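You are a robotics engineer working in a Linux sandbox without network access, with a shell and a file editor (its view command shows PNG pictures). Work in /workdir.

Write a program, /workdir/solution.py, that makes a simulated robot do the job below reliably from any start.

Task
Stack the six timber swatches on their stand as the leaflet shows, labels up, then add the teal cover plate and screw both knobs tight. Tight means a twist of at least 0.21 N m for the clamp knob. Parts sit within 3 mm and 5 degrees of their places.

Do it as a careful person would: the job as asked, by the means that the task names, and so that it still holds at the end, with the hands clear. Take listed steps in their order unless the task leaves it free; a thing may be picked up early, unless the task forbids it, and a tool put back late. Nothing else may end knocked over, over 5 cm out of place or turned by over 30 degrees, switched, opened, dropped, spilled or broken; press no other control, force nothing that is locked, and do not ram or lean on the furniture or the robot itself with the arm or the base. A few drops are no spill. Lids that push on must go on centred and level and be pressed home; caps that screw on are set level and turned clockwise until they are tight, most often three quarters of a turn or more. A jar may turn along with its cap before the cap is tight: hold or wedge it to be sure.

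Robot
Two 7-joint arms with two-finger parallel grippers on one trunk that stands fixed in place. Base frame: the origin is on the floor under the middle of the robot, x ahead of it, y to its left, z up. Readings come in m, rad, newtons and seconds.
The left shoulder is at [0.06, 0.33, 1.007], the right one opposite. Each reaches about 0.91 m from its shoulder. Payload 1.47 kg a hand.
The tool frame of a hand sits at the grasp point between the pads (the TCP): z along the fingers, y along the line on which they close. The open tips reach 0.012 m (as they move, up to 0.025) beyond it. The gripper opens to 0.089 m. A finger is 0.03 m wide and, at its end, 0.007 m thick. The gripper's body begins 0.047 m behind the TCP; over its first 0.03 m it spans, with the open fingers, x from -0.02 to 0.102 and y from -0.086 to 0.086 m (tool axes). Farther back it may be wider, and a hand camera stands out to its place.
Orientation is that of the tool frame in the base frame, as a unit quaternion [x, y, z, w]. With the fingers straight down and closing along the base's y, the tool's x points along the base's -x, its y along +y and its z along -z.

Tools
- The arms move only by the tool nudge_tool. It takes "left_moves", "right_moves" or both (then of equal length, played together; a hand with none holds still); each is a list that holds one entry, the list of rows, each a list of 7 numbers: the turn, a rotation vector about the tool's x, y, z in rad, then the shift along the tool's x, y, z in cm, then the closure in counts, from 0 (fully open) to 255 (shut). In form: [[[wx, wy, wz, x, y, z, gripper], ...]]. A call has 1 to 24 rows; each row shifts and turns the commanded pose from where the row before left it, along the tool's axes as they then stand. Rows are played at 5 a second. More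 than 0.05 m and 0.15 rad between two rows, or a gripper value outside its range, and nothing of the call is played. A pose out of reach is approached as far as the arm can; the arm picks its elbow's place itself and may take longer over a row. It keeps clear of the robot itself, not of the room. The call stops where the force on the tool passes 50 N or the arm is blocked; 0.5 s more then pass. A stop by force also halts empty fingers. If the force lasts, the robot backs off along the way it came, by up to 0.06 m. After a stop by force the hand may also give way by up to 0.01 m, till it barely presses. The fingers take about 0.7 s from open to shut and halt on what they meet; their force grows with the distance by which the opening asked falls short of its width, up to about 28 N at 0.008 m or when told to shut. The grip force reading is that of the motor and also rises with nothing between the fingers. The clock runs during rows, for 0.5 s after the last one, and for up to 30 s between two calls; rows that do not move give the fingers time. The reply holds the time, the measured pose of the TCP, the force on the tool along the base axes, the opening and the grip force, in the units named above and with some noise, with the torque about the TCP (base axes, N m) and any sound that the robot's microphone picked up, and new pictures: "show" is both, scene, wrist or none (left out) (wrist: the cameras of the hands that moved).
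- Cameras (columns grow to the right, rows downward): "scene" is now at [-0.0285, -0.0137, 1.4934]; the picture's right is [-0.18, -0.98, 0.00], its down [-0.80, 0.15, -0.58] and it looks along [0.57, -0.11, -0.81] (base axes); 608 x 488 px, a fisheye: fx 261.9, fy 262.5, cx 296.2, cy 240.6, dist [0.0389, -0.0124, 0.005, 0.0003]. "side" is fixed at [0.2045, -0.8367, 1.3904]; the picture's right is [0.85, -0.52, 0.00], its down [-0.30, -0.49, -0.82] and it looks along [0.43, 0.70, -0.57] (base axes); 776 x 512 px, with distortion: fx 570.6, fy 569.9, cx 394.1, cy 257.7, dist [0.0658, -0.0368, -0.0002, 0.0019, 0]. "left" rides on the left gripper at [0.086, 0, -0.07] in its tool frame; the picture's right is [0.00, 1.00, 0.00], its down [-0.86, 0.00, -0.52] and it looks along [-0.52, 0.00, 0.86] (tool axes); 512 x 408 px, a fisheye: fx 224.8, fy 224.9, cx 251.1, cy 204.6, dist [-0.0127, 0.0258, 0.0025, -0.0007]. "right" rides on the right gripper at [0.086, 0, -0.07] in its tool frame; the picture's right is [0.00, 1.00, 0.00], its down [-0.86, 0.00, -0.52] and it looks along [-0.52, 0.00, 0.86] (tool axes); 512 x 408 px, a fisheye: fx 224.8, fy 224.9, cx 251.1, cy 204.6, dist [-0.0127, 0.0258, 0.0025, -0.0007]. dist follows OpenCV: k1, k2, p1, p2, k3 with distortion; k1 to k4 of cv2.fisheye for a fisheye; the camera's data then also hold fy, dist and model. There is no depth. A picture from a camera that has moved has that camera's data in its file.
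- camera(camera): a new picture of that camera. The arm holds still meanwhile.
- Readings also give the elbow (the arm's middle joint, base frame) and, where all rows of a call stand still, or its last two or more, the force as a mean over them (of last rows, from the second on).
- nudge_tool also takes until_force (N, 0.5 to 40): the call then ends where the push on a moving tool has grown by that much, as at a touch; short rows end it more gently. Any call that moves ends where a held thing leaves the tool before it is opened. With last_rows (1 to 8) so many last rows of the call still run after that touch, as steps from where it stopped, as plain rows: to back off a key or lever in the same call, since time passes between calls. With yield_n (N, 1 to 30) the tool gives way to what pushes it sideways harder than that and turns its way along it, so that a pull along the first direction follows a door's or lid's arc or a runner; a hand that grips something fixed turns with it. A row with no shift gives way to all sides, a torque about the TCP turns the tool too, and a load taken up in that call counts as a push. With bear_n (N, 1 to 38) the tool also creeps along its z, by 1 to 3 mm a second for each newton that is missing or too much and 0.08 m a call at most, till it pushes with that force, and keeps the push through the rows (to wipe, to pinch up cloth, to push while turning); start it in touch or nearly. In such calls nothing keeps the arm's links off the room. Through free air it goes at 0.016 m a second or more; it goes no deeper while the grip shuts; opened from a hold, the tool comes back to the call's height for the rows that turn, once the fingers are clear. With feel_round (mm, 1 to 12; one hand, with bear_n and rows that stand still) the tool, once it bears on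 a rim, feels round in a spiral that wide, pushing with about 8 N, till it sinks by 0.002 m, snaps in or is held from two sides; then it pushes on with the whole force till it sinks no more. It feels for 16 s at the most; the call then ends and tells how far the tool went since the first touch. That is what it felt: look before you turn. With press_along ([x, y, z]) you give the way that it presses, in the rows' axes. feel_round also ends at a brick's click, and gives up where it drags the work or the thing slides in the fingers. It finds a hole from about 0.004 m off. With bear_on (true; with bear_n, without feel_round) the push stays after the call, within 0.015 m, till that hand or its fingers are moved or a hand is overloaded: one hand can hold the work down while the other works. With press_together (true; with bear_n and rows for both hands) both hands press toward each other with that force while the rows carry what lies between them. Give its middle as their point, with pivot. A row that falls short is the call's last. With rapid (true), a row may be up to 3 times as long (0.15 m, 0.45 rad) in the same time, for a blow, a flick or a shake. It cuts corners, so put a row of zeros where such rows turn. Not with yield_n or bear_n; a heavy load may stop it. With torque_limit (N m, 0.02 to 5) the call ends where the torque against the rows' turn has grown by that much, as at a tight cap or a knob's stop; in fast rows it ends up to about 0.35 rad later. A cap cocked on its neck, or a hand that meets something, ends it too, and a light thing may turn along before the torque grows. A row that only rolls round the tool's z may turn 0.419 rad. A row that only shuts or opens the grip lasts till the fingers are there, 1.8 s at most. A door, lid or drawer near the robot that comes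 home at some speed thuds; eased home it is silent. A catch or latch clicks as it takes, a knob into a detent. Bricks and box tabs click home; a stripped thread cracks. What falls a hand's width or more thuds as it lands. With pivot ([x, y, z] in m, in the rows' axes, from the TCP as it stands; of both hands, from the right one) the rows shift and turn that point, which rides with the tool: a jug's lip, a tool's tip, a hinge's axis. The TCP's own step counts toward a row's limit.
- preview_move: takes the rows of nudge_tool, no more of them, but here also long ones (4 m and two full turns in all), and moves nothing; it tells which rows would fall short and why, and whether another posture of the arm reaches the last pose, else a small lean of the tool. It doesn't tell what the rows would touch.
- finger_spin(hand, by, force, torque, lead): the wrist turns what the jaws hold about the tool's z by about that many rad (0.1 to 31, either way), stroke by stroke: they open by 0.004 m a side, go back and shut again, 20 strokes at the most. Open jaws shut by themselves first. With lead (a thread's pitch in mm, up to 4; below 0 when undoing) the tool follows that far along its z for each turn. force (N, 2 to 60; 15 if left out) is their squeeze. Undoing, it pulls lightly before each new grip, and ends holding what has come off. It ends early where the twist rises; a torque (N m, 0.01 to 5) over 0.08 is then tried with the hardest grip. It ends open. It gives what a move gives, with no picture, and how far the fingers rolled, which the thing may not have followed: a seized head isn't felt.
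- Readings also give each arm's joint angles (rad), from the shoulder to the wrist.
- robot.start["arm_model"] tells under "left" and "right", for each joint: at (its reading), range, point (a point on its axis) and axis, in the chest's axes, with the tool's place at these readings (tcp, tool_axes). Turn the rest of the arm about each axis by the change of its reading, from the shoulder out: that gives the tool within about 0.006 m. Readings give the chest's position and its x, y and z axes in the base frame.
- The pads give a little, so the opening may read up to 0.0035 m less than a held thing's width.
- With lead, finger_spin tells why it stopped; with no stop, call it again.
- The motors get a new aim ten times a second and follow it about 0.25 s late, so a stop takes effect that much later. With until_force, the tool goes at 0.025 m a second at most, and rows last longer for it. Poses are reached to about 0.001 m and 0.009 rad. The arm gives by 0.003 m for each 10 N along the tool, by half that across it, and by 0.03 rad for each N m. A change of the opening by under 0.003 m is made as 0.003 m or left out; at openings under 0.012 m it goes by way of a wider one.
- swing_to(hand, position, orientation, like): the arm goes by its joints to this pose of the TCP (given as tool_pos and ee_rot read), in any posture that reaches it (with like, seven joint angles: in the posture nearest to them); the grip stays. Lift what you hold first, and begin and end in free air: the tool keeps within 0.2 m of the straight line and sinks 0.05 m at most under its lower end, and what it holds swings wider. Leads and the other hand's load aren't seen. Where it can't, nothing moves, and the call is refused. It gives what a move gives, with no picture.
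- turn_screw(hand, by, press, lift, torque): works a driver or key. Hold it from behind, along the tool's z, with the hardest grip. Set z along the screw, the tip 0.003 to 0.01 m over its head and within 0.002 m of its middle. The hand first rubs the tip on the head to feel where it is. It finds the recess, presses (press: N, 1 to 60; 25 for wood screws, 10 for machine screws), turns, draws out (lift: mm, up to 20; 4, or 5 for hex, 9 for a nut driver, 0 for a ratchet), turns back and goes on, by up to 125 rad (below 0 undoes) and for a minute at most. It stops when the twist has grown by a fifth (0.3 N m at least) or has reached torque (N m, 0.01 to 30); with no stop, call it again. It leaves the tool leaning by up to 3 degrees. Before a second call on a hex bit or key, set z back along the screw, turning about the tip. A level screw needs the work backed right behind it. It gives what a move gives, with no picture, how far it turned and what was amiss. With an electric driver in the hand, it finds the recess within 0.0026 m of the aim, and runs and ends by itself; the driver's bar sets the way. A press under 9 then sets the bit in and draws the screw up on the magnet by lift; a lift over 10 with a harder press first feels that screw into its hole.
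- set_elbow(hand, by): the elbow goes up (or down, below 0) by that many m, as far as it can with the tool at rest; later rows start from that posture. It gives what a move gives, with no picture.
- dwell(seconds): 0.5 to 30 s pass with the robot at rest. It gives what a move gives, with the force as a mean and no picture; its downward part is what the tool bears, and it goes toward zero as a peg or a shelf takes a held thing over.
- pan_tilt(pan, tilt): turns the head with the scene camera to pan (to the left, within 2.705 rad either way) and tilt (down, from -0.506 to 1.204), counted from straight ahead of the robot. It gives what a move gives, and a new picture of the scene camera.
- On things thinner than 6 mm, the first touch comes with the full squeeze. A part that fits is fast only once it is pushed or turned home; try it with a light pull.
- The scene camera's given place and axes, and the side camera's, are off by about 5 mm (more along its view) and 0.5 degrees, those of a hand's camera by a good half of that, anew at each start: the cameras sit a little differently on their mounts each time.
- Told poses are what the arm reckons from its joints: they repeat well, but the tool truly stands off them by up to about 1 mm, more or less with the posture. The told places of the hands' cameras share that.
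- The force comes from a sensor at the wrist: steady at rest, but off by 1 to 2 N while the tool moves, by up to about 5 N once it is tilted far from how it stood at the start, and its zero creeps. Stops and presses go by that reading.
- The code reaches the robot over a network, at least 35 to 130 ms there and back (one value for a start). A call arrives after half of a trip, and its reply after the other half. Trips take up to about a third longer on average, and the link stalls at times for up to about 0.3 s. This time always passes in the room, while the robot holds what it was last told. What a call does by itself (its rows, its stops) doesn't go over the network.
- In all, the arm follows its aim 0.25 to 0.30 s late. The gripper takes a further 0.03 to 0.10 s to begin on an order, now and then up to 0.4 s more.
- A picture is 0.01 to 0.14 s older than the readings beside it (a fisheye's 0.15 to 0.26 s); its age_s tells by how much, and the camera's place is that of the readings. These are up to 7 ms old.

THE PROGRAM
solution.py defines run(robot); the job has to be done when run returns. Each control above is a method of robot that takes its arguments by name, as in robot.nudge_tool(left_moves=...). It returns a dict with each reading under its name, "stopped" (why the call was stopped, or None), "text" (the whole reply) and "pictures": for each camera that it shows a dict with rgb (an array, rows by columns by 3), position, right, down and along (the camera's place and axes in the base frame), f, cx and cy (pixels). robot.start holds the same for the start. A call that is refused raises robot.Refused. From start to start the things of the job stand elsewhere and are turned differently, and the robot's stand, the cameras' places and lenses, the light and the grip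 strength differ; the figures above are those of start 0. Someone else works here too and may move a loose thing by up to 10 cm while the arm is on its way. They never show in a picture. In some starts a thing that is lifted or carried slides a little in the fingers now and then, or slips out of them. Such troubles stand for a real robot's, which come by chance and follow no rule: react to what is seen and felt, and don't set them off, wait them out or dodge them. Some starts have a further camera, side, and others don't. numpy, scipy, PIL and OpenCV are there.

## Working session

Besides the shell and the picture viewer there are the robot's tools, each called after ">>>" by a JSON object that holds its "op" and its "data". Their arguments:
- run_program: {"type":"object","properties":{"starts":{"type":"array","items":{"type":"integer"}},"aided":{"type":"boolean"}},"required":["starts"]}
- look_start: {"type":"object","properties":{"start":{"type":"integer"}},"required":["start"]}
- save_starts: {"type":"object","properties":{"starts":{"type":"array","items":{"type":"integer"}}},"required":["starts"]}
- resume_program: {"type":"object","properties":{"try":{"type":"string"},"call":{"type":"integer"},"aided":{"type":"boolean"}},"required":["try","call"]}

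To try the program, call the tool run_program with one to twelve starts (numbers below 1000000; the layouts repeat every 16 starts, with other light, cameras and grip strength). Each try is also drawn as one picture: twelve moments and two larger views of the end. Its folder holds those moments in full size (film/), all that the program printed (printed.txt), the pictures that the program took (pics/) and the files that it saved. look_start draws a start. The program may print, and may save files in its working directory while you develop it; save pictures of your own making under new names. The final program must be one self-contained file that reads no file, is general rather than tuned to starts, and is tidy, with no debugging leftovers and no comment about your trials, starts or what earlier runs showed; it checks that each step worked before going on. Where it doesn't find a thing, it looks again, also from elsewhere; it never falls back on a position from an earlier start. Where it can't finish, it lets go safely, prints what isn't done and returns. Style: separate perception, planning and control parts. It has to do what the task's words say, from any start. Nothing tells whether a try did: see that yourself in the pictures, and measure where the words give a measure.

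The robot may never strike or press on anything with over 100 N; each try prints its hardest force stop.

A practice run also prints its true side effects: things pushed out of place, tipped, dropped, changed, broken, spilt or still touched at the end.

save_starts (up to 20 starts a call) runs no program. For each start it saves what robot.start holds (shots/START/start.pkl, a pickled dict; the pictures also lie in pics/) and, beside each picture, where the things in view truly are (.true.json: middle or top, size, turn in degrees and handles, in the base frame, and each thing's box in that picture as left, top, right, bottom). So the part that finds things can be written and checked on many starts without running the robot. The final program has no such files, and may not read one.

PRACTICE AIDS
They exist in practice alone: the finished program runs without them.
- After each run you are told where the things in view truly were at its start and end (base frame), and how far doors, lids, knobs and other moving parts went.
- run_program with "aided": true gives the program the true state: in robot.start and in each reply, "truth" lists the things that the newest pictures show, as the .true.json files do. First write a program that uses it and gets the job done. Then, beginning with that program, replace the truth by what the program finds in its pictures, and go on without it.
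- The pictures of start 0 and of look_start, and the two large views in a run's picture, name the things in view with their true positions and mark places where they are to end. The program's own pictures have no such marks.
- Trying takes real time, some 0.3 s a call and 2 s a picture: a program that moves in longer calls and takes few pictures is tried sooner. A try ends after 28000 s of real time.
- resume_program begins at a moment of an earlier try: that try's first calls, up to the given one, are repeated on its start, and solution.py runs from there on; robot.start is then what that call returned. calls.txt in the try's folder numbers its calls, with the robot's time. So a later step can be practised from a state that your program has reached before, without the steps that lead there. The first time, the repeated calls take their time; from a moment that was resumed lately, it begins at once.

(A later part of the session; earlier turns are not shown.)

View /tmp/a.png

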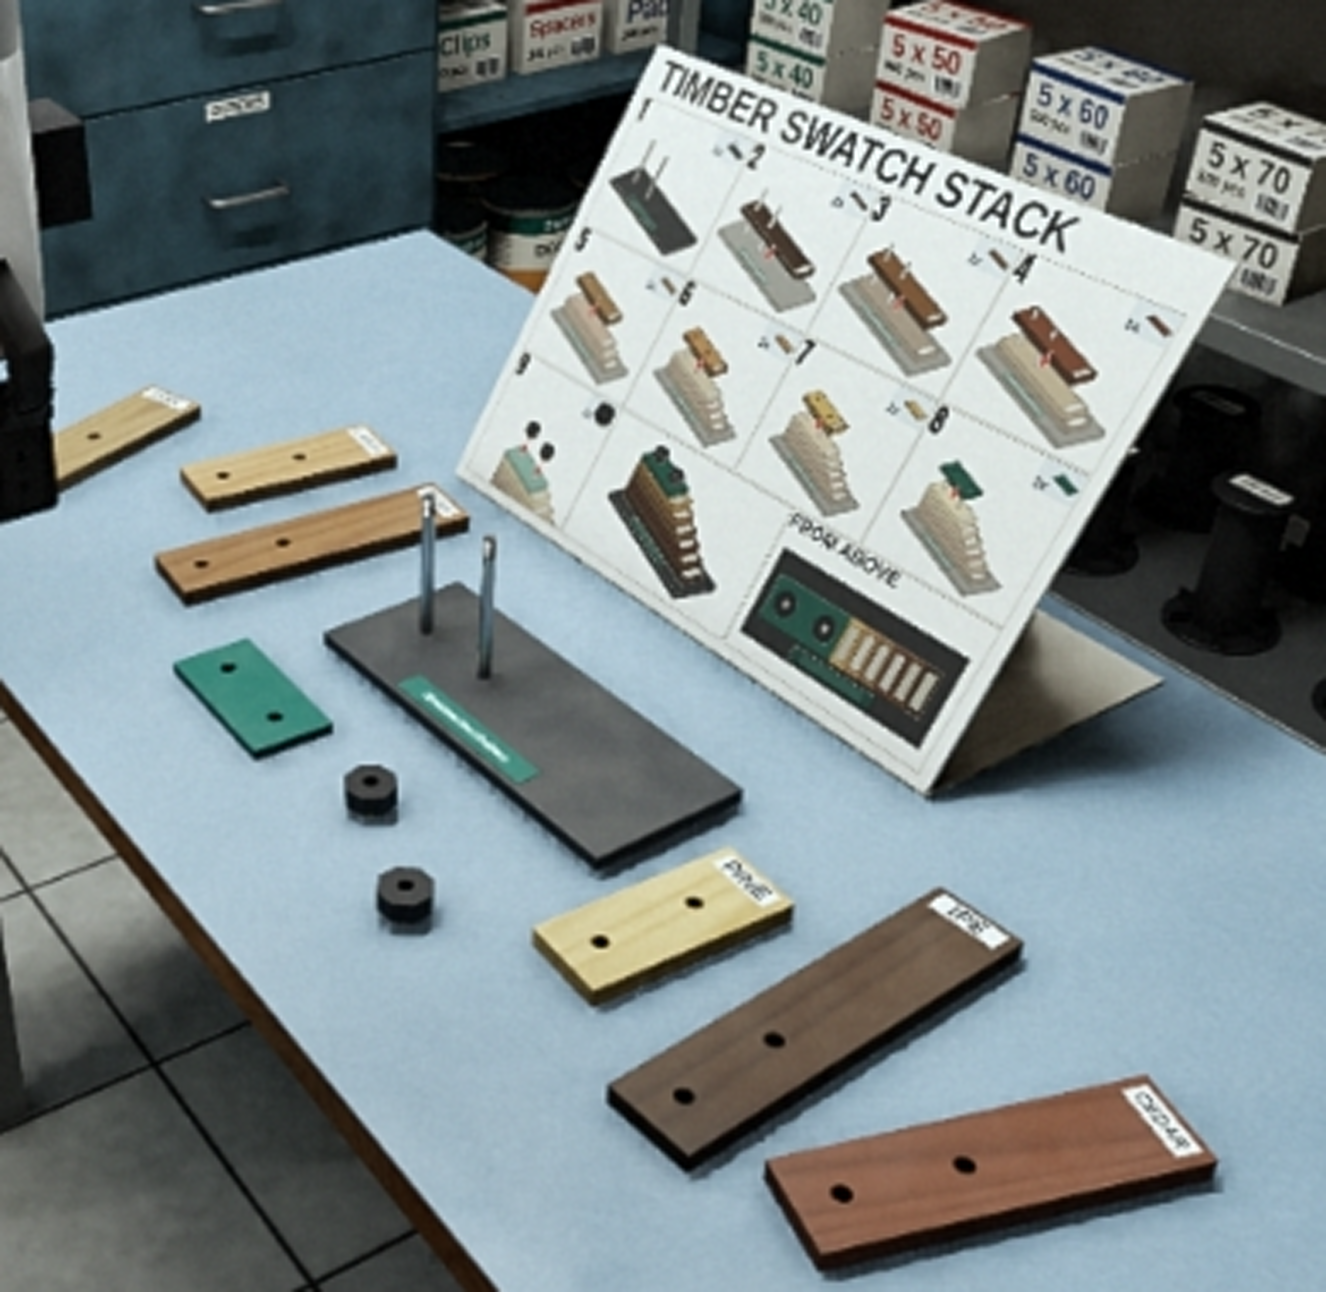

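View /tmp/side1.png

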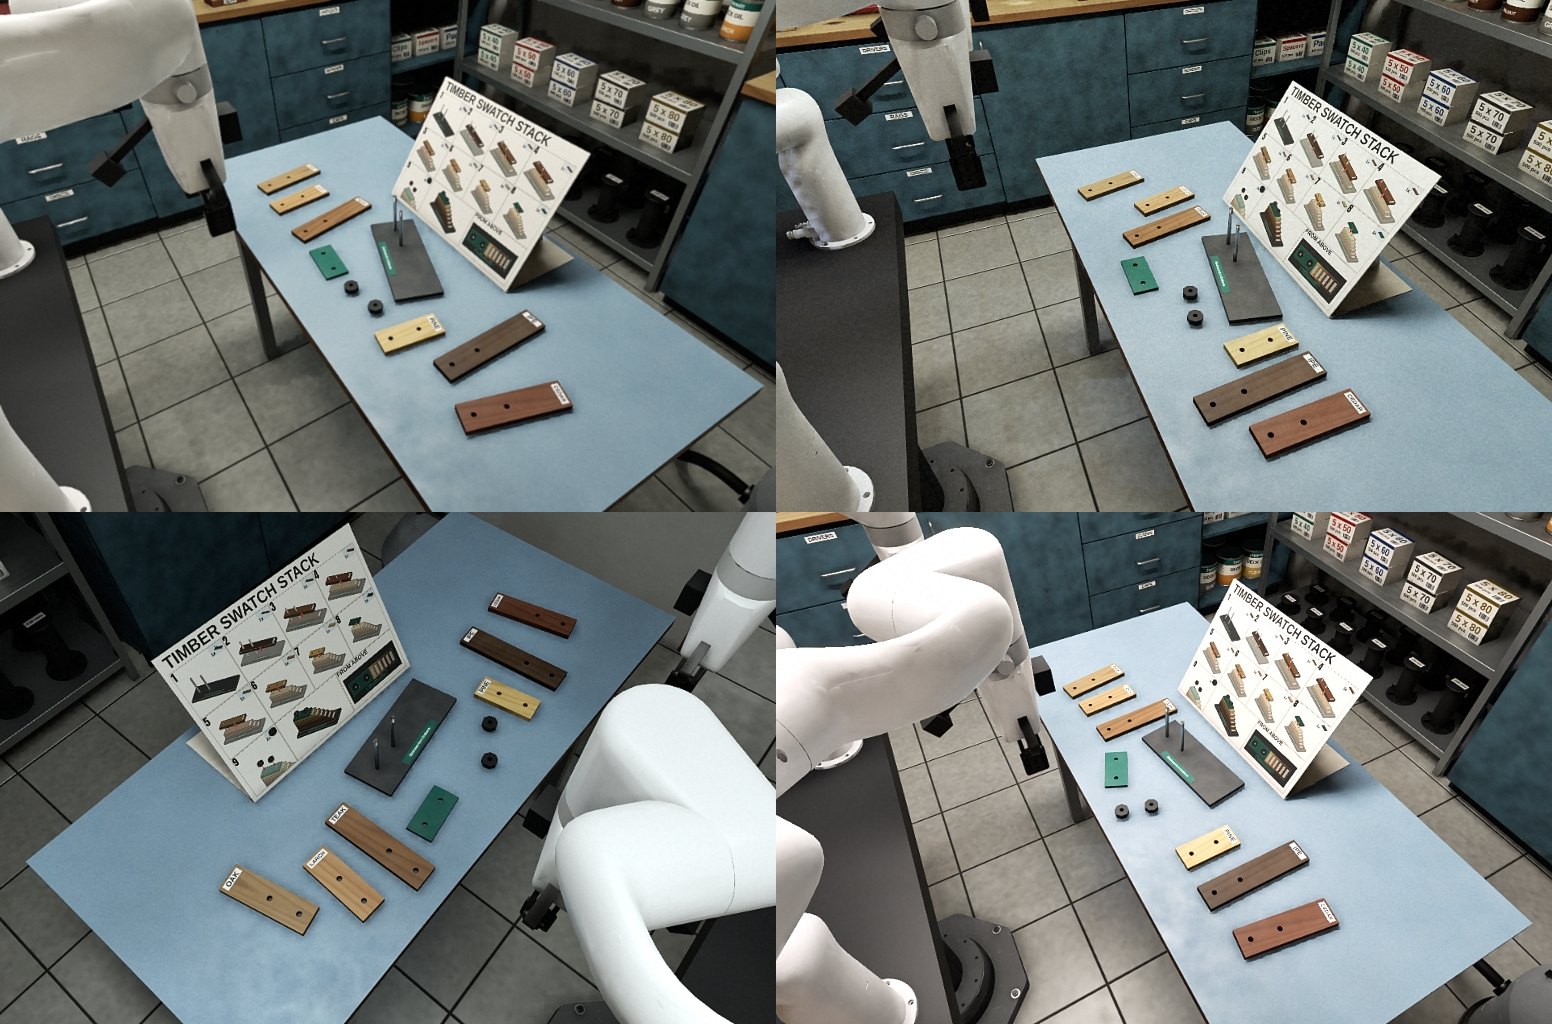

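View /tmp/side2.png

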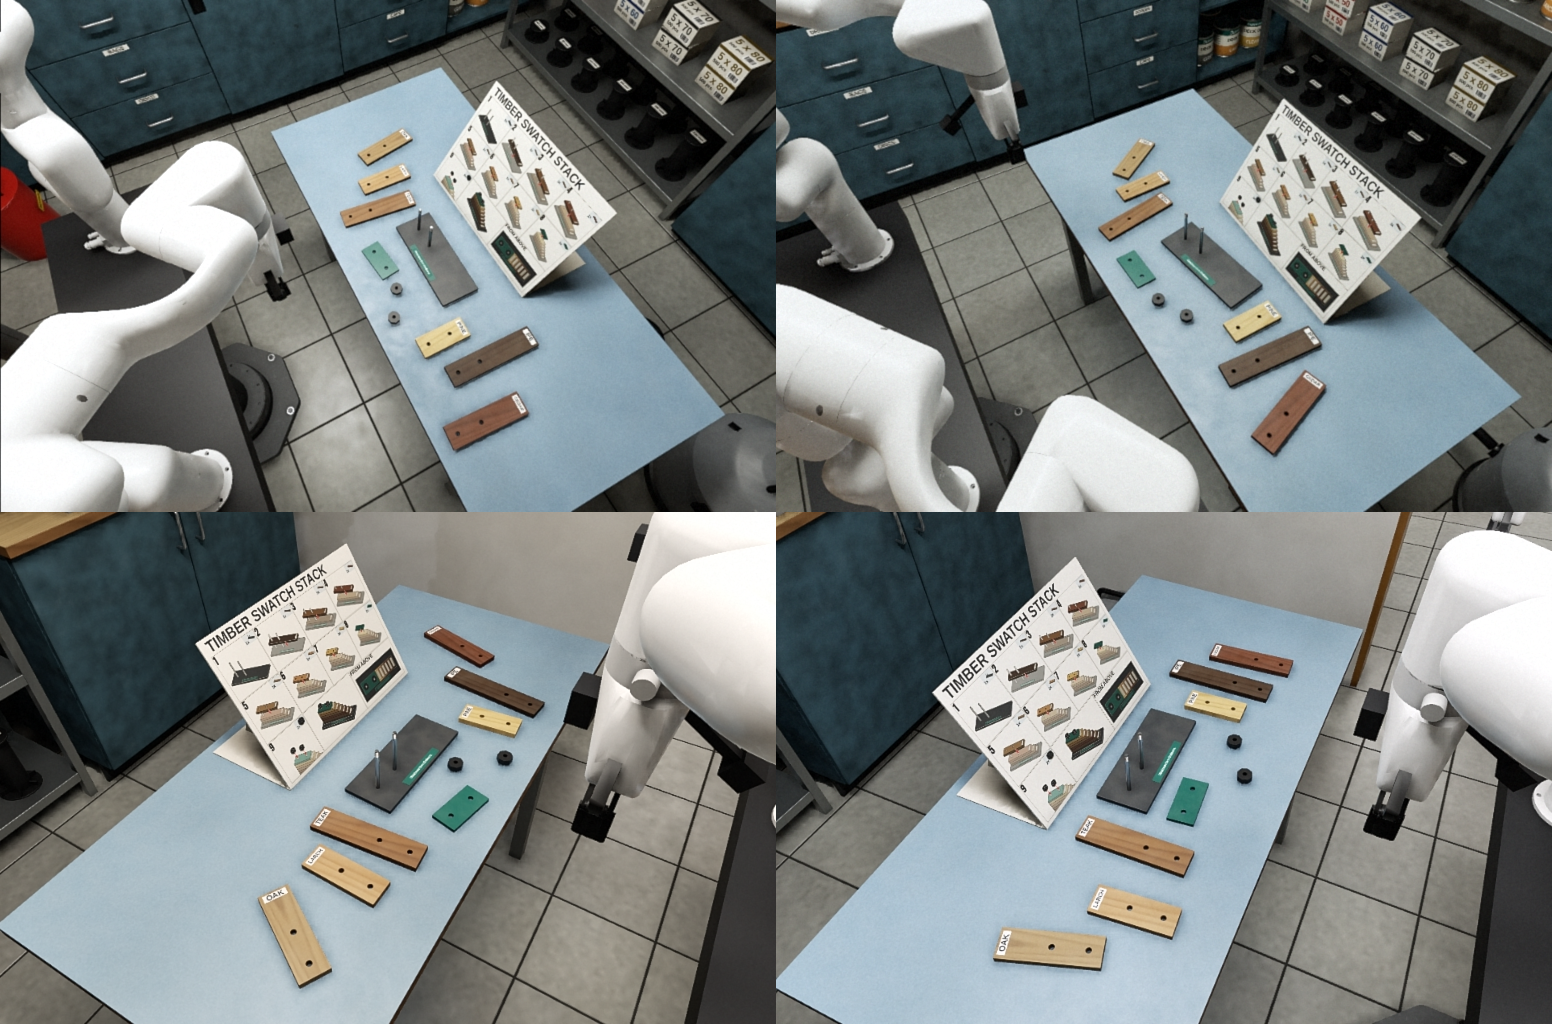

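```bash
cd /workdir; python3 -c "
import cv2,numpy as np
ims=[cv2.imread(f'/workdir/shots/{i}/pics/000_right.png') for i in (0,1,2,3,5,13)]
cv2.imwrite('/tmp/a.png',np.vstack([np.hstack(ims[:3]),np.hstack(ims[3:])]))
"
```

```text
(no output)
```

View /tmp/a.png

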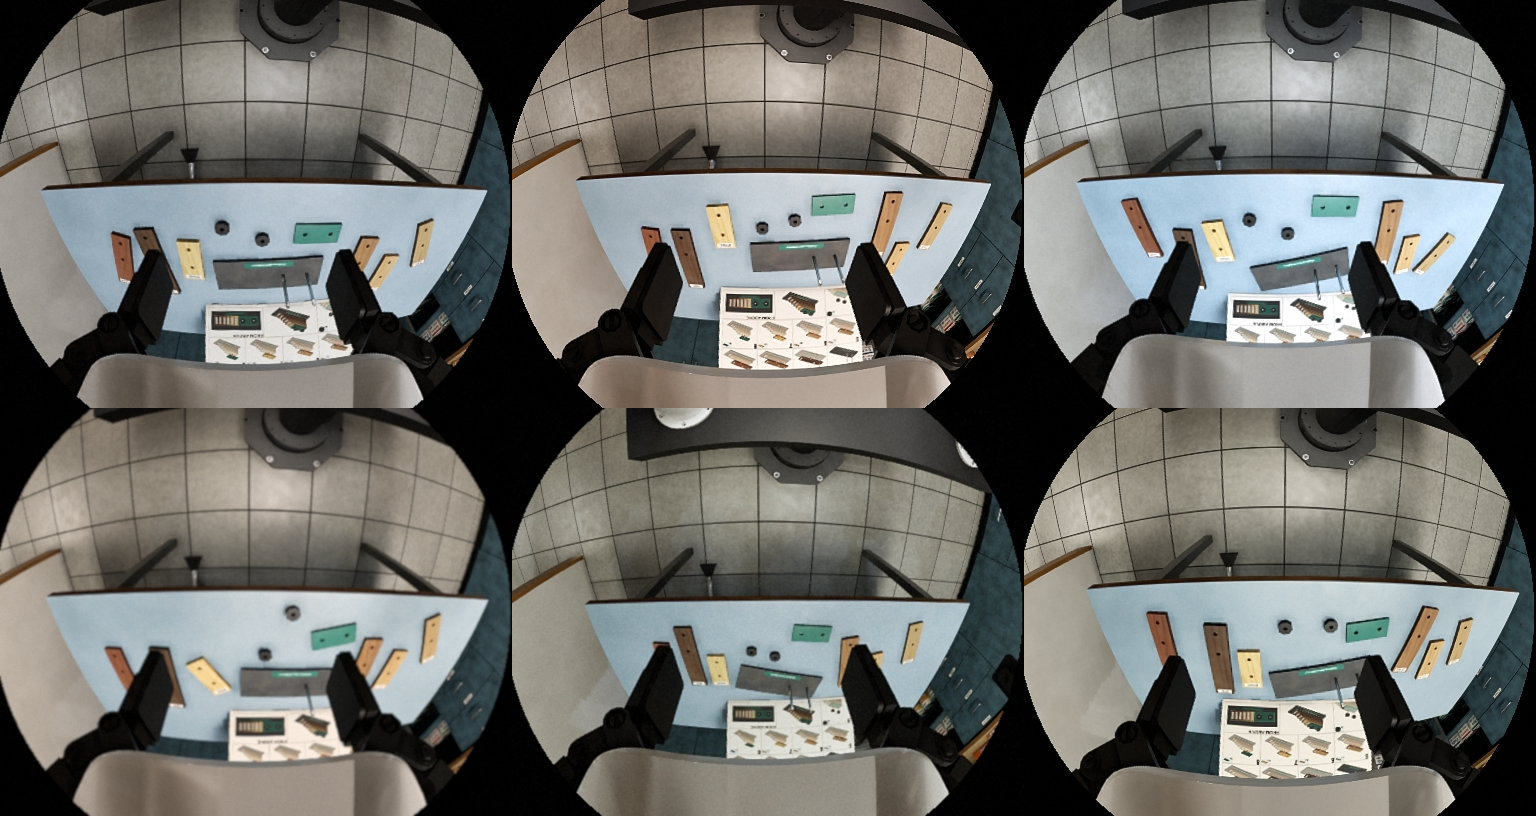

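```bash
mkdir -p /workdir/dev && cd /workdir/dev && cat > kin.py <<'EOF'
import pickle, json, glob, numpy as np
from scipy.spatial.transform import Rotation as Rot
def truth(i):
    th={}
    for f in glob.glob(f'/workdir/shots/{i}/pics/*.true.json'):
        for t in json.load(open(f))['things']:
            th[(t['name'],tuple(t['centre']))]=t
    return [th[k] for k in sorted(th)]
def start(i): return pickle.load(open(f'/workdir/shots/{i}/start.pkl','rb'))
EOF
python3 -c "
from kin import *
s=start(0)
m=s['arm_model']['right']
P=np.array(m['point'])
print('upper',np.linalg.norm(P[3]-P[1]),'fore',np.linalg.norm(P[5]-P[3]),'off',np.linalg.norm((P[6]-P[5])[:2]),'down',P[5][2]-m['tcp'][2])
for i in range(16):
    T={t['name']:t for t in truth(i)}
    st=T['swatch stand']; c=np.array(st['centre'][:2]); a=np.radians(st['yaw']); u=np.array([np.cos(a),np.sin(a)])
    R=np.array([.06,-.33]); L=np.array([.06,.33])
    print(i,'studs R',[round(float(np.linalg.norm(c-u*d-R)),3) for d in (.09,.035,0)],'L',[round(float(np.linalg.norm(c-u*d-L)),3) for d in (.09,.035,0)],
      {n[:4]:round(float(min(np.linalg.norm(np.array(t['centre'][:2])-R),np.linalg.norm(np.array(t['centre'][:2])-L))),3) for n,t in T.items() if 'stand' not in n})
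# table and leaflet corners from the side picture of start 0
import cv2
p=s['pictures']['side']
K=np.array([[p['f'],0,p['cx']],[0,p['fy'],p['cy']],[0,0,1]])
def ray(u,v):
    x=cv2.undistortPoints(np.array([[[u,v]]],float),K,p['dist'])[0,0]
    return x[0]*p['right']+x[1]*p['down']+p['along']
def on(u,v,z):
    r=ray(u,v); return p['position']+r*(z-p['position'][2])/r[2]
for n,uv in dict(tabA=(221,175),tabB=(415,128),tabC=(486,511),leafL=(425,199),leafR=(563,294),leafRb=(632,261)).items(): print(n,on(*uv,.74).round(3))
for y in (-.32,-.33,-.34):
    r=ray(653,137); print((p['position']+r*(y-p['position'][1])/r[1]).round(3))
"
```

```text
upper 0.2976502309758889 fore 0.3512135105601719 off 0.07603420283004222 down 0.2467
0 studs R [0.734, 0.716, 0.707] L [0.775, 0.805, 0.825] {'ceda': 0.678, 'clam': 0.595, 'cove': 0.632, 'ipe ': 0.662, 'larc': 0.729, 'oak ': 0.62, 'pine': 0.638, 'teak': 0.721}
1 studs R [0.737, 0.718, 0.707] L [0.759, 0.788, 0.808] {'ceda': 0.703, 'clam': 0.592, 'cove': 0.592, 'ipe ': 0.706, 'larc': 0.732, 'oak ': 0.6, 'pine': 0.583, 'teak': 0.63}
2 studs R [0.756, 0.75, 0.748] L [0.779, 0.817, 0.842] {'ceda': 0.618, 'clam': 0.613, 'cove': 0.59, 'ipe ': 0.697, 'larc': 0.697, 'oak ': 0.693, 'pine': 0.618, 'teak': 0.651}
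3 studs R [0.768, 0.744, 0.731] L [0.769, 0.793, 0.81] {'ceda': 0.71, 'clam': 0.615, 'cove': 0.634, 'ipe ': 0.697, 'larc': 0.687, 'oak ': 0.577, 'pine': 0.671, 'teak': 0.702}
4 studs R [0.797, 0.762, 0.741] L [0.83, 0.839, 0.846] {'ceda': 0.682, 'clam': 0.592, 'cove': 0.637, 'ipe ': 0.712, 'larc': 0.634, 'oak ': 0.639, 'pine': 0.601, 'teak': 0.696}
5 studs R [0.799, 0.769, 0.751] L [0.836, 0.85, 0.861] {'ceda': 0.678, 'clam': 0.638, 'cove': 0.607, 'ipe ': 0.631, 'larc': 0.708, 'oak ': 0.596, 'pine': 0.673, 'teak': 0.706}
6 studs R [0.758, 0.746, 0.74] L [0.773, 0.807, 0.829] {'ceda': 0.713, 'clam': 0.6, 'cove': 0.643, 'ipe ': 0.655, 'larc': 0.612, 'oak ': 0.67, 'pine': 0.602, 'teak': 0.637}
7 studs R [0.757, 0.743, 0.736] L [0.767, 0.799, 0.821] {'ceda': 0.673, 'clam': 0.581, 'cove': 0.612, 'ipe ': 0.662, 'larc': 0.637, 'oak ': 0.621, 'pine': 0.613, 'teak': 0.7}
8 studs R [0.743, 0.722, 0.71] L [0.756, 0.782, 0.801] {'ceda': 0.596, 'clam': 0.577, 'cove': 0.615, 'ipe ': 0.662, 'larc': 0.687, 'oak ': 0.725, 'pine': 0.585, 'teak': 0.653}
9 studs R [0.735, 0.722, 0.716] L [0.771, 0.805, 0.828] {'ceda': 0.647, 'clam': 0.571, 'cove': 0.598, 'ipe ': 0.666, 'larc': 0.694, 'oak ': 0.71, 'pine': 0.679, 'teak': 0.654}
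10 studs R [0.745, 0.721, 0.708] L [0.767, 0.792, 0.809] {'ceda': 0.779, 'clam': 0.61, 'cove': 0.593, 'ipe ': 0.619, 'larc': 0.651, 'oak ': 0.64, 'pine': 0.581, 'teak': 0.685}
11 studs R [0.781, 0.764, 0.755] L [0.812, 0.84, 0.859] {'ceda': 0.668, 'clam': 0.6, 'cove': 0.673, 'ipe ': 0.688, 'larc': 0.626, 'oak ': 0.694, 'pine': 0.665, 'teak': 0.713}
12 studs R [0.749, 0.738, 0.733] L [0.76, 0.795, 0.819] {'ceda': 0.712, 'clam': 0.617, 'cove': 0.625, 'ipe ': 0.612, 'larc': 0.643, 'oak ': 0.664, 'pine': 0.671, 'teak': 0.642}
13 studs R [0.748, 0.738, 0.734] L [0.789, 0.824, 0.848] {'ceda': 0.631, 'clam': 0.555, 'cove': 0.627, 'ipe ': 0.654, 'larc': 0.689, 'oak ': 0.621, 'pine': 0.673, 'teak': 0.646}
14 studs R [0.791, 0.772, 0.761] L [0.803, 0.829, 0.847] {'ceda': 0.707, 'clam': 0.574, 'cove': 0.61, 'ipe ': 0.611, 'larc': 0.59, 'oak ': 0.618, 'pine': 0.555, 'teak': 0.653}
15 studs R [0.768, 0.744, 0.73] L [0.8, 0.821, 0.837] {'ceda': 0.716, 'clam': 0.599, 'cove': 0.558, 'ipe ': 0.61, 'larc': 0.616, 'oak ': 0.649, 'pine': 0.652, 'teak': 0.667}
tabA [0.51  0.484 0.74 ]
tabB [1.088 0.485 0.74 ]
tabC [ 0.505 -0.558  0.74 ]
leafL [0.875 0.119 0.74 ]
leafR [ 0.89  -0.304  0.74 ]
leafRb [ 1.078 -0.298  0.74 ]
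[ 1.    -0.32   1.022]
[ 0.984 -0.33   1.029]
[ 0.969 -0.34   1.036]
```

```bash
cd /workdir/dev && cat > xlib.py <<'EOF'
import numpy as np, pickle, time, os
from scipy.spatial.transform import Rotation as Rot
np.set_printoptions(precision=4, suppress=True, linewidth=200)
def down(yaw, tilt=0.0):
    """tool x points at base yaw `yaw` (deg); tilt (deg) about tool y."""
    a=np.radians(yaw)
    x=np.array([np.cos(a),np.sin(a),0]); z=np.array([0,0,-1.]); y=np.cross(z,x)
    return np.stack([x,y,z],1)@Rot.from_rotvec([0,np.radians(tilt),0]).as_matrix()
class H:
    def __init__(s,robot,side):
        s.r=robot; s.side=side; s.last=robot.start; s.sync(); s.grip=0; s.log=[]
    def sync(s): s.p,s.R=s.meas()
    def meas(s): return np.array(s.last[s.side+'_tool_pos']),Rot.from_quat(s.last[s.side+'_ee_rot']).as_matrix()
    def rows(s,p,R,step=.04,rstep=.14,grip=None):
        w=Rot.from_matrix(s.R.T@R).as_rotvec()
        n=max(1,int(np.ceil(max(np.linalg.norm(p-s.p)/step,np.linalg.norm(w)/rstep))))
        out=[]; Rc=s.R.copy()
        for i in range(n):
            out.append([*(w/n),*(100*Rc.T@(p-s.p)/n),s.grip if grip is None else grip]); Rc=Rc@Rot.from_rotvec(w/n).as_matrix()
        return [[float(v) for v in r] for r in out]
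    def play(s,rows,**kw):
        for i in range(0,len(rows),24):
            s.last=s.r.nudge_tool(**{s.side+'_moves':[rows[i:i+24]]},**kw)
            if s.last['stopped']: break
        return s.last
    def go(s,p,R=None,step=.04,grip=None,verbose=True,**kw):
        p=np.array(p,float); R=s.R if R is None else R
        if grip is not None: s.grip=grip
        s.play(s.rows(p,R,step),**kw)
        s.p,s.R=p,R
        mp,mR=s.meas()
        if verbose: print(s.side,'go',p,'err mm',(mp-p)*1000,'rot',Rot.from_matrix(R.T@mR).as_rotvec(),'F',s.last[s.side+'_ft_force'],'gap',s.last[s.side+'_finger_gap'],s.last[s.side+'_finger_force'],'t',s.last['time'],'stop',s.last['stopped'],'q',s.last[s.side+'_joint angles'])
        if s.last['stopped']: s.sync()
        return s.last
    def snap(s,tag=''):
        r=s.r.camera(camera=s.side); p=r['pictures'][s.side]
        s.log.append(dict(tag=tag,pic=p,pose=s.meas(),reply={k:v for k,v in r.items() if k!='pictures'}))
        return r
EOF
cat > e1.py <<'EOF'
def run(robot):
    print(os.getcwd(), os.path.exists('/workdir/dev'), [a for a in dir(robot) if not a.startswith('_')])
    print(robot.start.get('truth'))
    h=H(robot,'right')
    r=h.go([.55,-.2,.95],down(180)); print(r['text']); print(list(r))
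    r=h.snap('a'); print(r['text']); print(list(r))
    for g in (0,40,60,80,100,120,160,200,255,0):
        h.go(h.p,grip=g)
    for tgt in ([.75,-.13,.95],[.75,-.13,.85],[.78,-.33,.78],[.80,-.33,.78]):
        print(robot.preview_move(right_moves=[h.rows(np.array(tgt),down(180),step=.06)])['text'])
    for yaw in (90,10,-90,-10):
        print(yaw,robot.preview_move(right_moves=[h.rows(np.array([.65,-.2,.9]),down(yaw),step=.06,rstep=.3)])['text'])
    h.go([.70,-.12,.93],down(180)); h.snap('b')
    h.go([.68,-.14,.88],down(180)); h.snap('c')
    h.go([.66,-.10,.88],down(180)); h.snap('c')
    h.go([.62,-.10,.80],down(180)); h.snap('d')
    h.go([.62,-.10,.90],down(180))
    h.go([.68,-.15,.90],down(-135)); h.snap('e')
    h.go([.70,-.15,.90],down(-90)); h.snap('f')
    h.go([.70,-.18,.85],down(-90)); h.snap('g')
    h.go([.68,-.30,.88],down(-45)); h.snap('h')
    h.go([.68,-.40,.85],down(0)); h.snap('i')
    h.go([.68,-.40,.80],down(0)); h.snap('j')
    h.go([.55,-.40,.80],down(0))
    for g in (0,60,80,110,170,255):
        h.go([.55,-.40,.775],grip=g)
        h.go([.55,-.40,.745],step=.002,until_force=3)
        print(h.last['text'] if g==0 else '')
        print(robot.dwell(seconds=.5)['right_ft_force'])
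    h.go([.55,-.40,.9],grip=0)
    pickle.dump(h.log,open('log.pkl','wb'))
EOF
cat xlib.py e1.py > ../solution.py
```

```text
(no output)
```

>>> {"op": "run_program", "data": {"starts": [0], "aided": true}}

```text
start 0: the program ran to its end; ended at 54 s after 61 calls; force stops 0; side effects: none; picture: runs/002_start0/film.png
truly, at the start (base frame, m): swatch stand middle [0.74, -0.137, 0.793], turned -88.0 degrees; ipe swatch middle [0.718, -0.402, 0.746], turned 5.0 degrees; teak swatch middle [0.738, 0.084, 0.746], turned -5.0 degrees; cedar swatch middle [0.716, -0.503, 0.746], turned -16.0 degrees; oak swatch middle [0.678, 0.28, 0.746], turned 19.0 degrees; larch swatch middle [0.773, 0.178, 0.746], turned -6.0 degrees; pine swatch middle [0.698, -0.314, 0.746], turned -2.0 degrees; cover plate middle [0.622, -0.04, 0.744], turned -91.0 degrees; clamp knob middle [0.629, -0.156, 0.748], turned -95.0 degrees; clamp knob middle [0.6, -0.235, 0.748], turned -107.0 degrees
truly, at the end (base frame, m): swatch stand middle [0.74, -0.137, 0.793], turned -88.0 degrees; ipe swatch middle [0.718, -0.402, 0.746], turned 5.0 degrees; teak swatch middle [0.738, 0.084, 0.746], turned -5.0 degrees; cedar swatch middle [0.716, -0.503, 0.746], turned -16.0 degrees; oak swatch middle [0.678, 0.28, 0.746], turned 19.0 degrees; larch swatch middle [0.773, 0.178, 0.746], turned -6.0 degrees; pine swatch middle [0.7, -0.316, 0.746], turned -1.0 degrees; cover plate middle [0.622, -0.04, 0.744], turned -91.0 degrees; clamp knob middle [0.64, -0.174, 0.748], turned -75.0 degrees; clamp knob middle [0.596, -0.272, 0.748], turned -149.0 degrees; swatch stack leaflet middle [0.969, -0.093, 0.873], turned -88.0 degrees
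as far along as the tool got q [-0.714, 1.599, 1.593, 1.611, -1.595, 1.593, -3.063]

[-0.2, -0.2, 0.6]
right go [ 0.55  -0.4    0.775] err mm [ 81.9 184.5 -14. ] rot [ 0.0026 -0.001   0.0071] F [0.5, 0.8, 2.0] gap 0.0612 0.9 t 39.0 stop None q [-0.757, 1.592, 1.59, 1.651, -1.59, 1.59, -3.06]
right go [ 0.55  -0.4    0.745] err mm [ 81.9 184.4  16.1] rot [0.0018 0.0008 0.0089] F [0.0, 0.3, 1.0] gap 0.0608 0.1 t 40.2 stop stopped in row 3 (right hand): the force on the tool changed by as much as was asked; the commanded pose now lies on the row's line, as far along as the tool got q [-0.757, 1.588, 1.588, 1.649, -1.587, 1.588, -3.06]

[-0.2, -0.3, 0.4]
right go [ 0.55  -0.4    0.775] err mm [ 78.5 171.7 -12.2] rot [ 0.0008 -0.0018  0.0089] F [0.9, 0.4, 2.6] gap 0.0512 0.2 t 42.7 stop None q [-0.794, 1.614, 1.613, 1.679, -1.609, 1.616, -3.061]
right go [ 0.55  -0.4    0.745] err mm [ 78.4 171.6  17.8] rot [ 0.0008 -0.0018  0.0089] F [0.1, 0.5, 1.0] gap 0.0508 0.2 t 43.8 stop stopped in row 2 (right hand): the force on the tool changed by as much as was asked; the commanded pose now lies on the row's line, as far along as the tool got q [-0.794, 1.611, 1.611, 1.679, -1.606, 1.614, -3.061]

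[-0.2, -0.1, 0.5]
right go [ 0.55  -0.4    0.775] err mm [ 74.3 162.1  -9.8] rot [0.     0.     0.0063] F [-0.7, 0.1, 3.7] gap 0.03 0.3 t 46.2 stop None q [-0.827, 1.606, 1.609, 1.703, -1.599, 1.613, -3.06]
right go [ 0.55  -0.4    0.745] err mm [ 74.1 161.9  20.2] rot [0.     0.     0.0063] F [-0.5, 0.0, 0.8] gap 0.03 0.0 t 47.4 stop stopped in row 3 (right hand): the force on the tool changed by as much as was asked; the commanded pose now lies on the row's line, as far along as the tool got q [-0.827, 1.6, 1.607, 1.703, -1.595, 1.609, -3.06]

[-0.2, -0.2, 0.3]
right go [ 0.55  -0.4    0.775] err mm [ 71.9 153.7  -9.9] rot [0. 0. 0.] F [-0.1, -0.1, 0.1] gap 0.0 22.4 t 49.9 stop None q [-0.853, 1.599, 1.604, 1.723, -1.592, 1.606, -3.067]
right go [ 0.55  -0.4    0.745] err mm [ 72.  153.7  19.6] rot [0. 0. 0.] F [-0.2, 0.0, 0.2] gap 0.0 21.8 t 51.1 stop stopped in row 3 (right hand): the force on the tool changed by as much as was asked; the commanded pose now lies on the row's line, as far along as the tool got q [-0.852, 1.595, 1.6, 1.721, -1.592, 1.604, -3.067]

[-0.1, -0.1, 0.2]
right go [ 0.55 -0.4   0.9 ] err mm [  68.4  145.8 -129.8] rot [ 0.0026 -0.0011  0.0089] F [0.0, -0.1, 0.1] gap 0.0888 0.0 t 53.6 stop None q [-0.88, 1.609, 1.625, 1.745, -1.602, 1.627, -3.061]
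```

```bash
cd /workdir; ls runs/002_start0 runs/002_start0/pics; sed -n '1p;3,200p' runs/002_start0/printed.txt | cut -c1-420 | head -110
```

```text
runs/002_start0:
calls.txt
film
film.png
log.pkl
pics
printed.txt
solution.py

runs/002_start0/pics:
000_left.json
000_left.png
000_right.json
000_right.png
000_scene.json
000_scene.png
000_side.json
000_side.png
002_right.json
002_right.png
024_right.json
024_right.png
027_right.json
027_right.png
029_right.json
029_right.png
031_right.json
031_right.png
035_right.json
035_right.png
037_right.json
037_right.png
039_right.json
039_right.png
041_right.json
041_right.png
043_right.json
043_right.png
046_right.json
046_right.png
/workdir/runs/002_start0 True ['Refused', 'start']
right go [ 0.55 -0.2   0.95] err mm [ 0.4 -0.4 -0.7] rot [ 0.002  0.002 -0.   ] F [0.0, -0.2, 0.2] gap 0.0888 0.1 t 1.6 stop None q [1.196, 0.253, -1.016, 1.915, 0.239, 1.105, -3.056]
time: 1.6
left_tool_pos: [0.3609, 0.1506, 1.0913]
left_ee_rot: [0.001, 1.0, 0.0, 0.0]
left_ft_force: [0.0, -0.1, -0.1]
left_ft_torque: [0.01, 0.0, 0.01]
left_finger_gap: 0.0888
left_finger_force: 0.0
left_joint angles: [1.073, -0.476, -0.405, 2.096, -0.183, 1.491, -2.421]
left_elbow: [0.0339, 0.421, 1.2891]
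right_tool_pos: [0.5504, -0.2004, 0.9493]
right_ee_rot: [0.0, 1.0, -0.001, -0.001]
right_ft_force: [0.0, -0.2, 0.2]
right_ft_torque: [0.03, 0.0, 0.0]
right_finger_gap: 0.0888
right_finger_force: 0.1
right_joint angles: [1.196, 0.253, -1.016, 1.915, 0.239, 1.105, -3.056]
right_elbow: [0.138, -0.2528, 1.284]
right joints allow a turn about the tool's z of: [6.283, 0.0]
chest position: [-0.0001, 0.0002, 1.0072]
chest axes: [[1.0, 0.0001, 0.0], [-0.0001, 1.0, 0.0001], [0.0, -0.0001, 1.0]]
head pan, tilt: [-0.185, 0.951]
['stopped', 'text', 'time', 'left_tool_pos', 'left_ee_rot', 'left_ft_force', 'left_ft_torque', 'left_finger_gap', 'left_finger_force', 'left_joint angles', 'left_elbow', 'right_tool_pos', 'right_ee_rot', 'right_ft_force', 'right_ft_torque', 'right_finger_gap', 'right_finger_force', 'right_joint angles', 'right_elbow', "right joints allow a turn about the tool's z of", 'chest position', 'chest axes', 'head pan, tilt',
taken
['stopped', 'text', 'taken', 'truth', 'pictures']
right go [ 0.55 -0.2   0.95] err mm [-0.1  0.4 -0.2] rot [-0.006  0.004 -0.002] F [-0.2, 0.1, -0.1] gap 0.0888 0.0 t 2.5 stop None q [1.192, 0.25, -1.014, 1.916, 0.243, 1.105, -3.06]
right go [ 0.55 -0.2   0.95] err mm [-0.1  0.4 -0.2] rot [-0.006  0.004 -0.002] F [-0.2, 0.0, 0.0] gap 0.0748 0.2 t 3.6 stop None q [1.192, 0.25, -1.014, 1.916, 0.243, 1.107, -3.06]
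right go [ 0.55 -0.2   0.95] err mm [-0.1  0.5 -0.2] rot [-0.006  0.004 -0.002] F [-0.1, 0.0, 0.0] gap 0.068 0.0 t 4.6 stop None q [1.192, 0.25, -1.014, 1.916, 0.243, 1.107, -3.06]
right go [ 0.55 -0.2   0.95] err mm [-0.1  0.5 -0.2] rot [-0.006  0.004 -0.002] F [-0.3, 0.1, 0.0] gap 0.0608 0.0 t 5.7 stop None q [1.192, 0.25, -1.014, 1.916, 0.243, 1.107, -3.06]
right go [ 0.55 -0.2   0.95] err mm [-0.1  0.5 -0.2] rot [-0.006  0.004 -0.002] F [-0.3, 0.0, 0.0] gap 0.054 0.0 t 6.7 stop None q [1.192, 0.25, -1.014, 1.916, 0.243, 1.107, -3.06]
right go [ 0.55 -0.2   0.95] err mm [-0.1  0.5 -0.2] rot [-0.006  0.004 -0.002] F [-0.2, -0.1, 0.1] gap 0.0468 0.0 t 7.8 stop None q [1.192, 0.25, -1.014, 1.916, 0.243, 1.107, -3.06]
right go [ 0.55 -0.2   0.95] err mm [-0.1  0.5 -0.2] rot [-0.006  0.004 -0.002] F [-0.2, 0.1, 0.0] gap 0.0328 0.1 t 8.8 stop None q [1.192, 0.25, -1.014, 1.916, 0.243, 1.107, -3.06]
right go [ 0.55 -0.2   0.95] err mm [-0.1  0.5 -0.2] rot [-0.006  0.004 -0.002] F [-0.3, 0.0, 0.0] gap 0.0188 0.1 t 9.8 stop None q [1.192, 0.25, -1.014, 1.916, 0.243, 1.107, -3.06]
right go [ 0.55 -0.2   0.95] err mm [-0.1  0.5 -0.2] rot [-0.006  0.004 -0.002] F [-0.2, 0.1, 0.0] gap 0.0 22.6 t 10.9 stop None q [1.192, 0.25, -1.014, 1.916, 0.243, 1.107, -3.06]
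right go [ 0.55 -0.2   0.95] err mm [-0.1  0.5 -0.2] rot [-0.006  0.004 -0.002] F [-0.2, 0.1, 0.0] gap 0.0888 0.1 t 12.7 stop None q [1.192, 0.25, -1.014, 1.916, 0.243, 1.107, -3.06]
right hand would fall short: row 4 (row 4: the arm is stretched; short by 0.022 m and 0.0 rad; no clear posture reaches the last pose from here; it does with the tool turned by [0.367, -0.367, 0.0] rad about the base axes)
every row is in reach
every row is in reach
right hand would fall short: row 6 (row 6: joint 7 at its end (1 is at the shoulder); short by 0.021 m and 0.0 rad; no clear posture reaches the last pose from here; it does with the tool turned by [0.0, -0.262, 0.0] rad about the base axes)
90 every row is in reach
10 every row is in reach
-90 right hand would fall short: row 4, 5, 6 (row 4: joint 7 at its end (1 is at the shoulder); short by 0.012 m and 0.175 rad; another posture of the arm reaches the last pose)
-10 right hand would fall short: row 4, 5, 6, 7, 8, 9, 10 (row 4: joint 7 at its end (1 is at the shoulder); short by 0.009 m and 0.244 rad; another posture of the arm reaches the last pose)
right go [ 0.7  -0.12  0.93] err mm [ 0.2 -0.2 -0.8] rot [0.002 0.002 0.002] F [-0.2, 0.3, -0.4] gap 0.0888 0.0 t 15.1 stop None q [0.604, 0.866, -0.565, 0.97, 0.426, 1.407, -3.002]
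right go [ 0.68 -0.14  0.88] err mm [-0.1  0.9  0.1] rot [-0.    -0.002 -0.   ] F [-0.2, -0.1, 0.1] gap 0.0888 0.1 t 16.2 stop None q [0.668, 0.773, -0.564, 1.286, 0.414, 1.194, -3.058]
right go [ 0.66 -0.1   0.88] err mm [-0.5 -0.6 -0.5] rot [-0.    -0.002 -0.   ] F [-0.2, -0.2, 0.0] gap 0.0888 0.1 t 17.5 stop None q [0.74, 0.742, -0.55, 1.333, 0.393, 1.173, -2.985]
right go [ 0.62 -0.1   0.8 ] err mm [0.1 0.4 0.5] rot [-0.    -0.002 -0.   ] F [0.2, 0.0, -0.1] gap 0.0888 0.0 t 18.8 stop None q [0.784, 0.709, -0.489, 1.618, 0.394, 0.913, -2.99]
right go [ 0.62 -0.1   0.9 ] err mm [-1.1 -0.1 -0.6] rot [-0.    -0.002 -0.   ] F [-0.1, 0.2, 0.0] gap 0.0888 0.0 t 20.1 stop None q [0.785, 0.565, -0.508, 1.536, 0.293, 1.115, -2.929]
right go [ 0.68 -0.15  0.9 ] err mm [-3.8  4.5 -1.4] rot [-0.0045  0.0003  0.04  ] F [0.3, -0.3, -0.1] gap 0.0888 0.1 t 22.8 stop None q [-0.412, 1.368, 1.693, 1.213, -1.417, 1.754, -3.058]
right go [ 0.7  -0.15  0.9 ] err mm [-23.9   5.2  -1. ] rot [-0.0044 -0.0015  0.8172] F [-0.1, -0.1, 0.0] gap 0.0888 0.1 t 23.9 stop None q [-0.403, 1.414, 1.754, 1.211, -1.48, 1.798, -3.063]
right go [ 0.7  -0.18  0.85] err mm [-44.7  12.2  -0.2] rot [-0.0029 -0.      0.8172] F [-0.1, 0.1, 0.1] gap 0.0888 0.0 t 25.9 stop None q [-0.555, 1.496, 1.724, 1.433, -1.513, 1.733, -3.007]
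right go [ 0.68 -0.3   0.88] err mm [-34.2 125.9 -27.2] rot [-0.0017 -0.0041  1.5291] F [-0.1, -0.2, 0.0] gap 0.0888 0.0 t 26.8 stop None q [-0.586, 1.557, 1.798, 1.491, -1.573, 1.796, -3.063]
right go [ 0.68 -0.4   0.85] err mm [-34.2 226.3   2.6] rot [-0.0025 -0.0025  2.3163] F [-0.2, -0.1, 0.0] gap 0.0888 0.0 t 27.8 stop None q [-0.585, 1.557, 1.796, 1.487, -1.571, 1.798, -3.063]
right go [ 0.68 -0.4   0.8 ] err mm [-34.7 226.8   2.3] rot [-0.0051 -0.0025  2.3145] F [-0.1, -0.1, 0.0] gap 0.0888 0.1 t 28.9 stop None q [-0.606, 1.627, 1.735, 1.525, -1.632, 1.731, -3.058]
right go [ 0.55 -0.4   0.8 ] err mm [102.1 234.1   2.6] rot [-0.0025 -0.0025  2.3163] F [-0.1, 0.1, 0.0] gap 0.0888 0.0 t 29.8 stop None q [-0.572, 1.576, 1.686, 1.477, -1.583, 1.686, -3.065]
right go [ 0.55  -0.4    0.775] err mm [102.4 234.    2.4] rot [-0.0051 -0.0025  2.3145] F [0.0, 0.0, 0.0] gap 0.0888 0.0 t 30.7 stop None q [-0.578, 1.599, 1.644, 1.484, -1.602, 1.644, -3.065]
right go [ 0.55  -0.4    0.745] err mm [103.1 234.1  20.5] rot [-0.0025  0.      2.3145] F [-0.3, -0.1, 0.6] gap 0.0888 0.1 t 33.1 stop stopped in row 9 (right hand): the force on the tool changed by as much as was asked; the commanded pose now lies on the row's line, as far along as the tool got q [-0.578, 1.623, 1.639, 1.485, -1.627, 1.635, -3.065]
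time: 33.1
left_tool_pos: [0.3608, 0.1502, 1.0912]
left_ee_rot: [0.001, 1.0, 0.0, 0.0]
left_ft_force: [0.0, 0.1, -0.1]
left_ft_torque: [-0.02, 0.01, 0.0]
left_finger_gap: 0.0888
left_finger_force: 0.1
left_joint angles: [1.073, -0.476, -0.405, 2.096, -0.182, 1.491, -2.419]
left_elbow: [0.0339, 0.4199, 1.289]
right_tool_pos: [0.6531, -0.1659, 0.7655]
right_ee_rot: [-0.402, 0.916, 0.0, -0.001]
right_ft_force: [-0.3, -0.1, 0.6]
right_ft_torque: [0.02, -0.03, 0.0]
right_finger_gap: 0.0888
right_finger_force: 0.1
right_joint angles: [-0.578, 1.623, 1.639, 1.485, -1.627, 1.635, -3.065]
right_elbow: [0.334, -0.446, 0.9951]
right joints allow a turn about the tool's z of: [6.109, 0.0]
chest position: [-0.0001, 0.0002, 1.0072]
chest axes: [[1.0, 0.0, 0.0], [0.0, 1.0, 0.0], [0.0, 0.0, 1.0]]
head pan, tilt: [-0.185, 0.951]
stopped in row 9 (right hand): the force on the tool changed by as much as was asked; the commanded pose now lies on the row's line, as far along as the tool got
[0.0, 0.1, 0.4]
right go [ 0.55  -0.4    0.775] err mm [ 86.5 196.1  -8.3] rot [-0.001  -0.0026  0.0108] F [0.0, -0.2, 0.2] gap 0.068 0.1 t 35.2 stop None q [-0.717, 1.595, 1.607, 1.614, -1.592, 1.607, -3.063]
right go [ 0.55  -0.4    0.745] err mm [ 87.1 196.8  14.6] rot [-0.001  -0.0026  0.0081] F [-0.2, -0.1, 0.7] gap 0.068 0.0 t 37.1 stop stopped in row 7 (right hand): the force on the tool changed by as much as was asked; the commanded pose now lies on the row's line, as far along as the tool got q [-0.714, 1.599, 1.593, 1.611, -1.595, 1.593, -3.063]

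[-0.2, -0.2, 0.6]
right go [ 0.55  -0.4    0.775] err mm [ 81.9 184.5 -14. ] rot [ 0.0026 -0.001   0.0071] F [0.5, 0.8, 2.0] gap 0.0612 0.9 t 39.0 stop None q [-0.757, 1.592, 1.59, 1.651, -1.59, 1.59, -3.06]
right go [ 0.55  -0.4    0.745] err mm [ 81.9 184.4  16.1] rot [0.0018 0.0008 0.0089] F [0.0, 0.3, 1.0] gap 0.0608 0.1 t 40.2 stop stopped in row 3 (right hand): the force on the tool changed by as much as was asked; the commanded pose now lies on the row's line, as far along as the tool got q [-0.757, 1.588, 1.588, 1.649, -1.587, 1.588, -3.06]

[-0.2, -0.3, 0.4]
right go [ 0.55  -0.4    0.775] err mm [ 78.5 171.7 -12.2] rot [ 0.0008 -0.0018  0.0089] F [0.9, 0.4, 2.6] gap 0.0512 0.2 t 42.7 stop None q [-0.794, 1.614, 1.613, 1.679, -1.609, 1.616, -3.061]
right go [ 0.55  -0.4    0.745] err mm [ 78.4 171.6  17.8] rot [ 0.0008 -0.0018  0.0089] F [0.1, 0.5, 1.0] gap 0.0508 0.2 t 43.8 stop stopped in row 2 (right hand): the force on the tool changed by as much as was asked; the commanded pose now lies on the row's line, as far along as the tool got q [-0.794, 1.611, 1.611, 1.679, -1.606, 1.614, -3.061]

[-0.2, -0.1, 0.5]
right go [ 0.55  -0.4    0.775] err mm [ 74.3 162.1  -9.8] rot [0.     0.     0.0063] F [-0.7, 0.1, 3.7] gap 0.03 0.3 t 46.2 stop None q [-0.827, 1.606, 1.609, 1.703, -1.599, 1.613, -3.06]
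right go [ 0.55  -0.4    0.745] err mm [ 74.1 161.9  20.2] rot [0.     0.     0.0063] F [-0.5, 0.0, 0.8] gap 0.03 0.0 t 47.4 stop stopped in row 3 (right hand): the force on the tool changed by as much as was asked; the commanded pose now lies on the row's line, as far along as the tool got q [-0.827, 1.6, 1.607, 1.703, -1.595, 1.609, -3.06]

[-0.2, -0.2, 0.3]
right go [ 0.55  -0.4    0.775] err mm [ 71.9 153.7  -9.9] rot [0. 0. 0.] F [-0.1, -0.1, 0.1] gap 0.0 22.4 t 49.9 stop None q [-0.853, 1.599, 1.604, 1.723, -1.592, 1.606, -3.067]
right go [ 0.55  -0.4    0.745] err mm [ 72.  153.7  19.6] rot [0. 0. 0.] F [-0.2, 0.0, 0.2] gap 0.0 21.8 t 51.1 stop stopped in row 3 (right hand): the force on the tool changed by as much as was asked; the commanded pose now lies on the row's line, as far along as the tool got q [-0.852, 1.595, 1.6, 1.721, -1.592, 1.604, -3.067]

[-0.1, -0.1, 0.2]
right go [ 0.55 -0.4   0.9 ] err mm [  68.4  145.8 -129.8] rot [ 0.0026 -0.0011  0.0089] F [0.0, -0.1, 0.1] gap 0.0888 0.0 t 53.6 stop None q [-0.88, 1.609, 1.625, 1.745, -1.602, 1.627, -3.061]
```

```bash
cd /workdir/runs/002_start0/pics; python3 -c "
import cv2,numpy as np
ims=[cv2.imread(f'{i}_right.png') for i in ('024','029','031','039')]
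ims=[cv2.resize(i,None,fx=1.5,fy=1.5,interpolation=cv2.INTER_CUBIC) for i in ims]
cv2.imwrite('/tmp/a.png',np.vstack([np.hstack(ims[:2]),np.hstack(ims[2:])]))
"; sed -n 2p ../printed.txt | cut -c1-600
```

```text
[{'name': 'swatch stand', 'centre': [0.74, -0.137, 0.793], 'size': [0.25, 0.1, 0.106], 'yaw': -88.0, 'tilt': 0, 'foot_top_z': [0.74, 0.846]}, {'name': 'ipe swatch', 'centre': [0.718, -0.402, 0.746], 'size': [0.22, 0.05, 0.012], 'yaw': 5.0, 'tilt': 0, 'foot_top_z': [0.74, 0.752]}, {'name': 'teak swatch', 'centre': [0.738, 0.084, 0.746], 'size': [0.2, 0.05, 0.012], 'yaw': -5.0, 'tilt': 0, 'foot_top_z': [0.74, 0.752]}, {'name': 'cedar swatch', 'centre': [0.716, -0.503, 0.746], 'size': [0.18, 0.05, 0.012], 'yaw': -16.0, 'tilt': 0, 'foot_top_z': [0.74, 0.752]}, {'name': 'oak swatch', 'centre': [0.6
```

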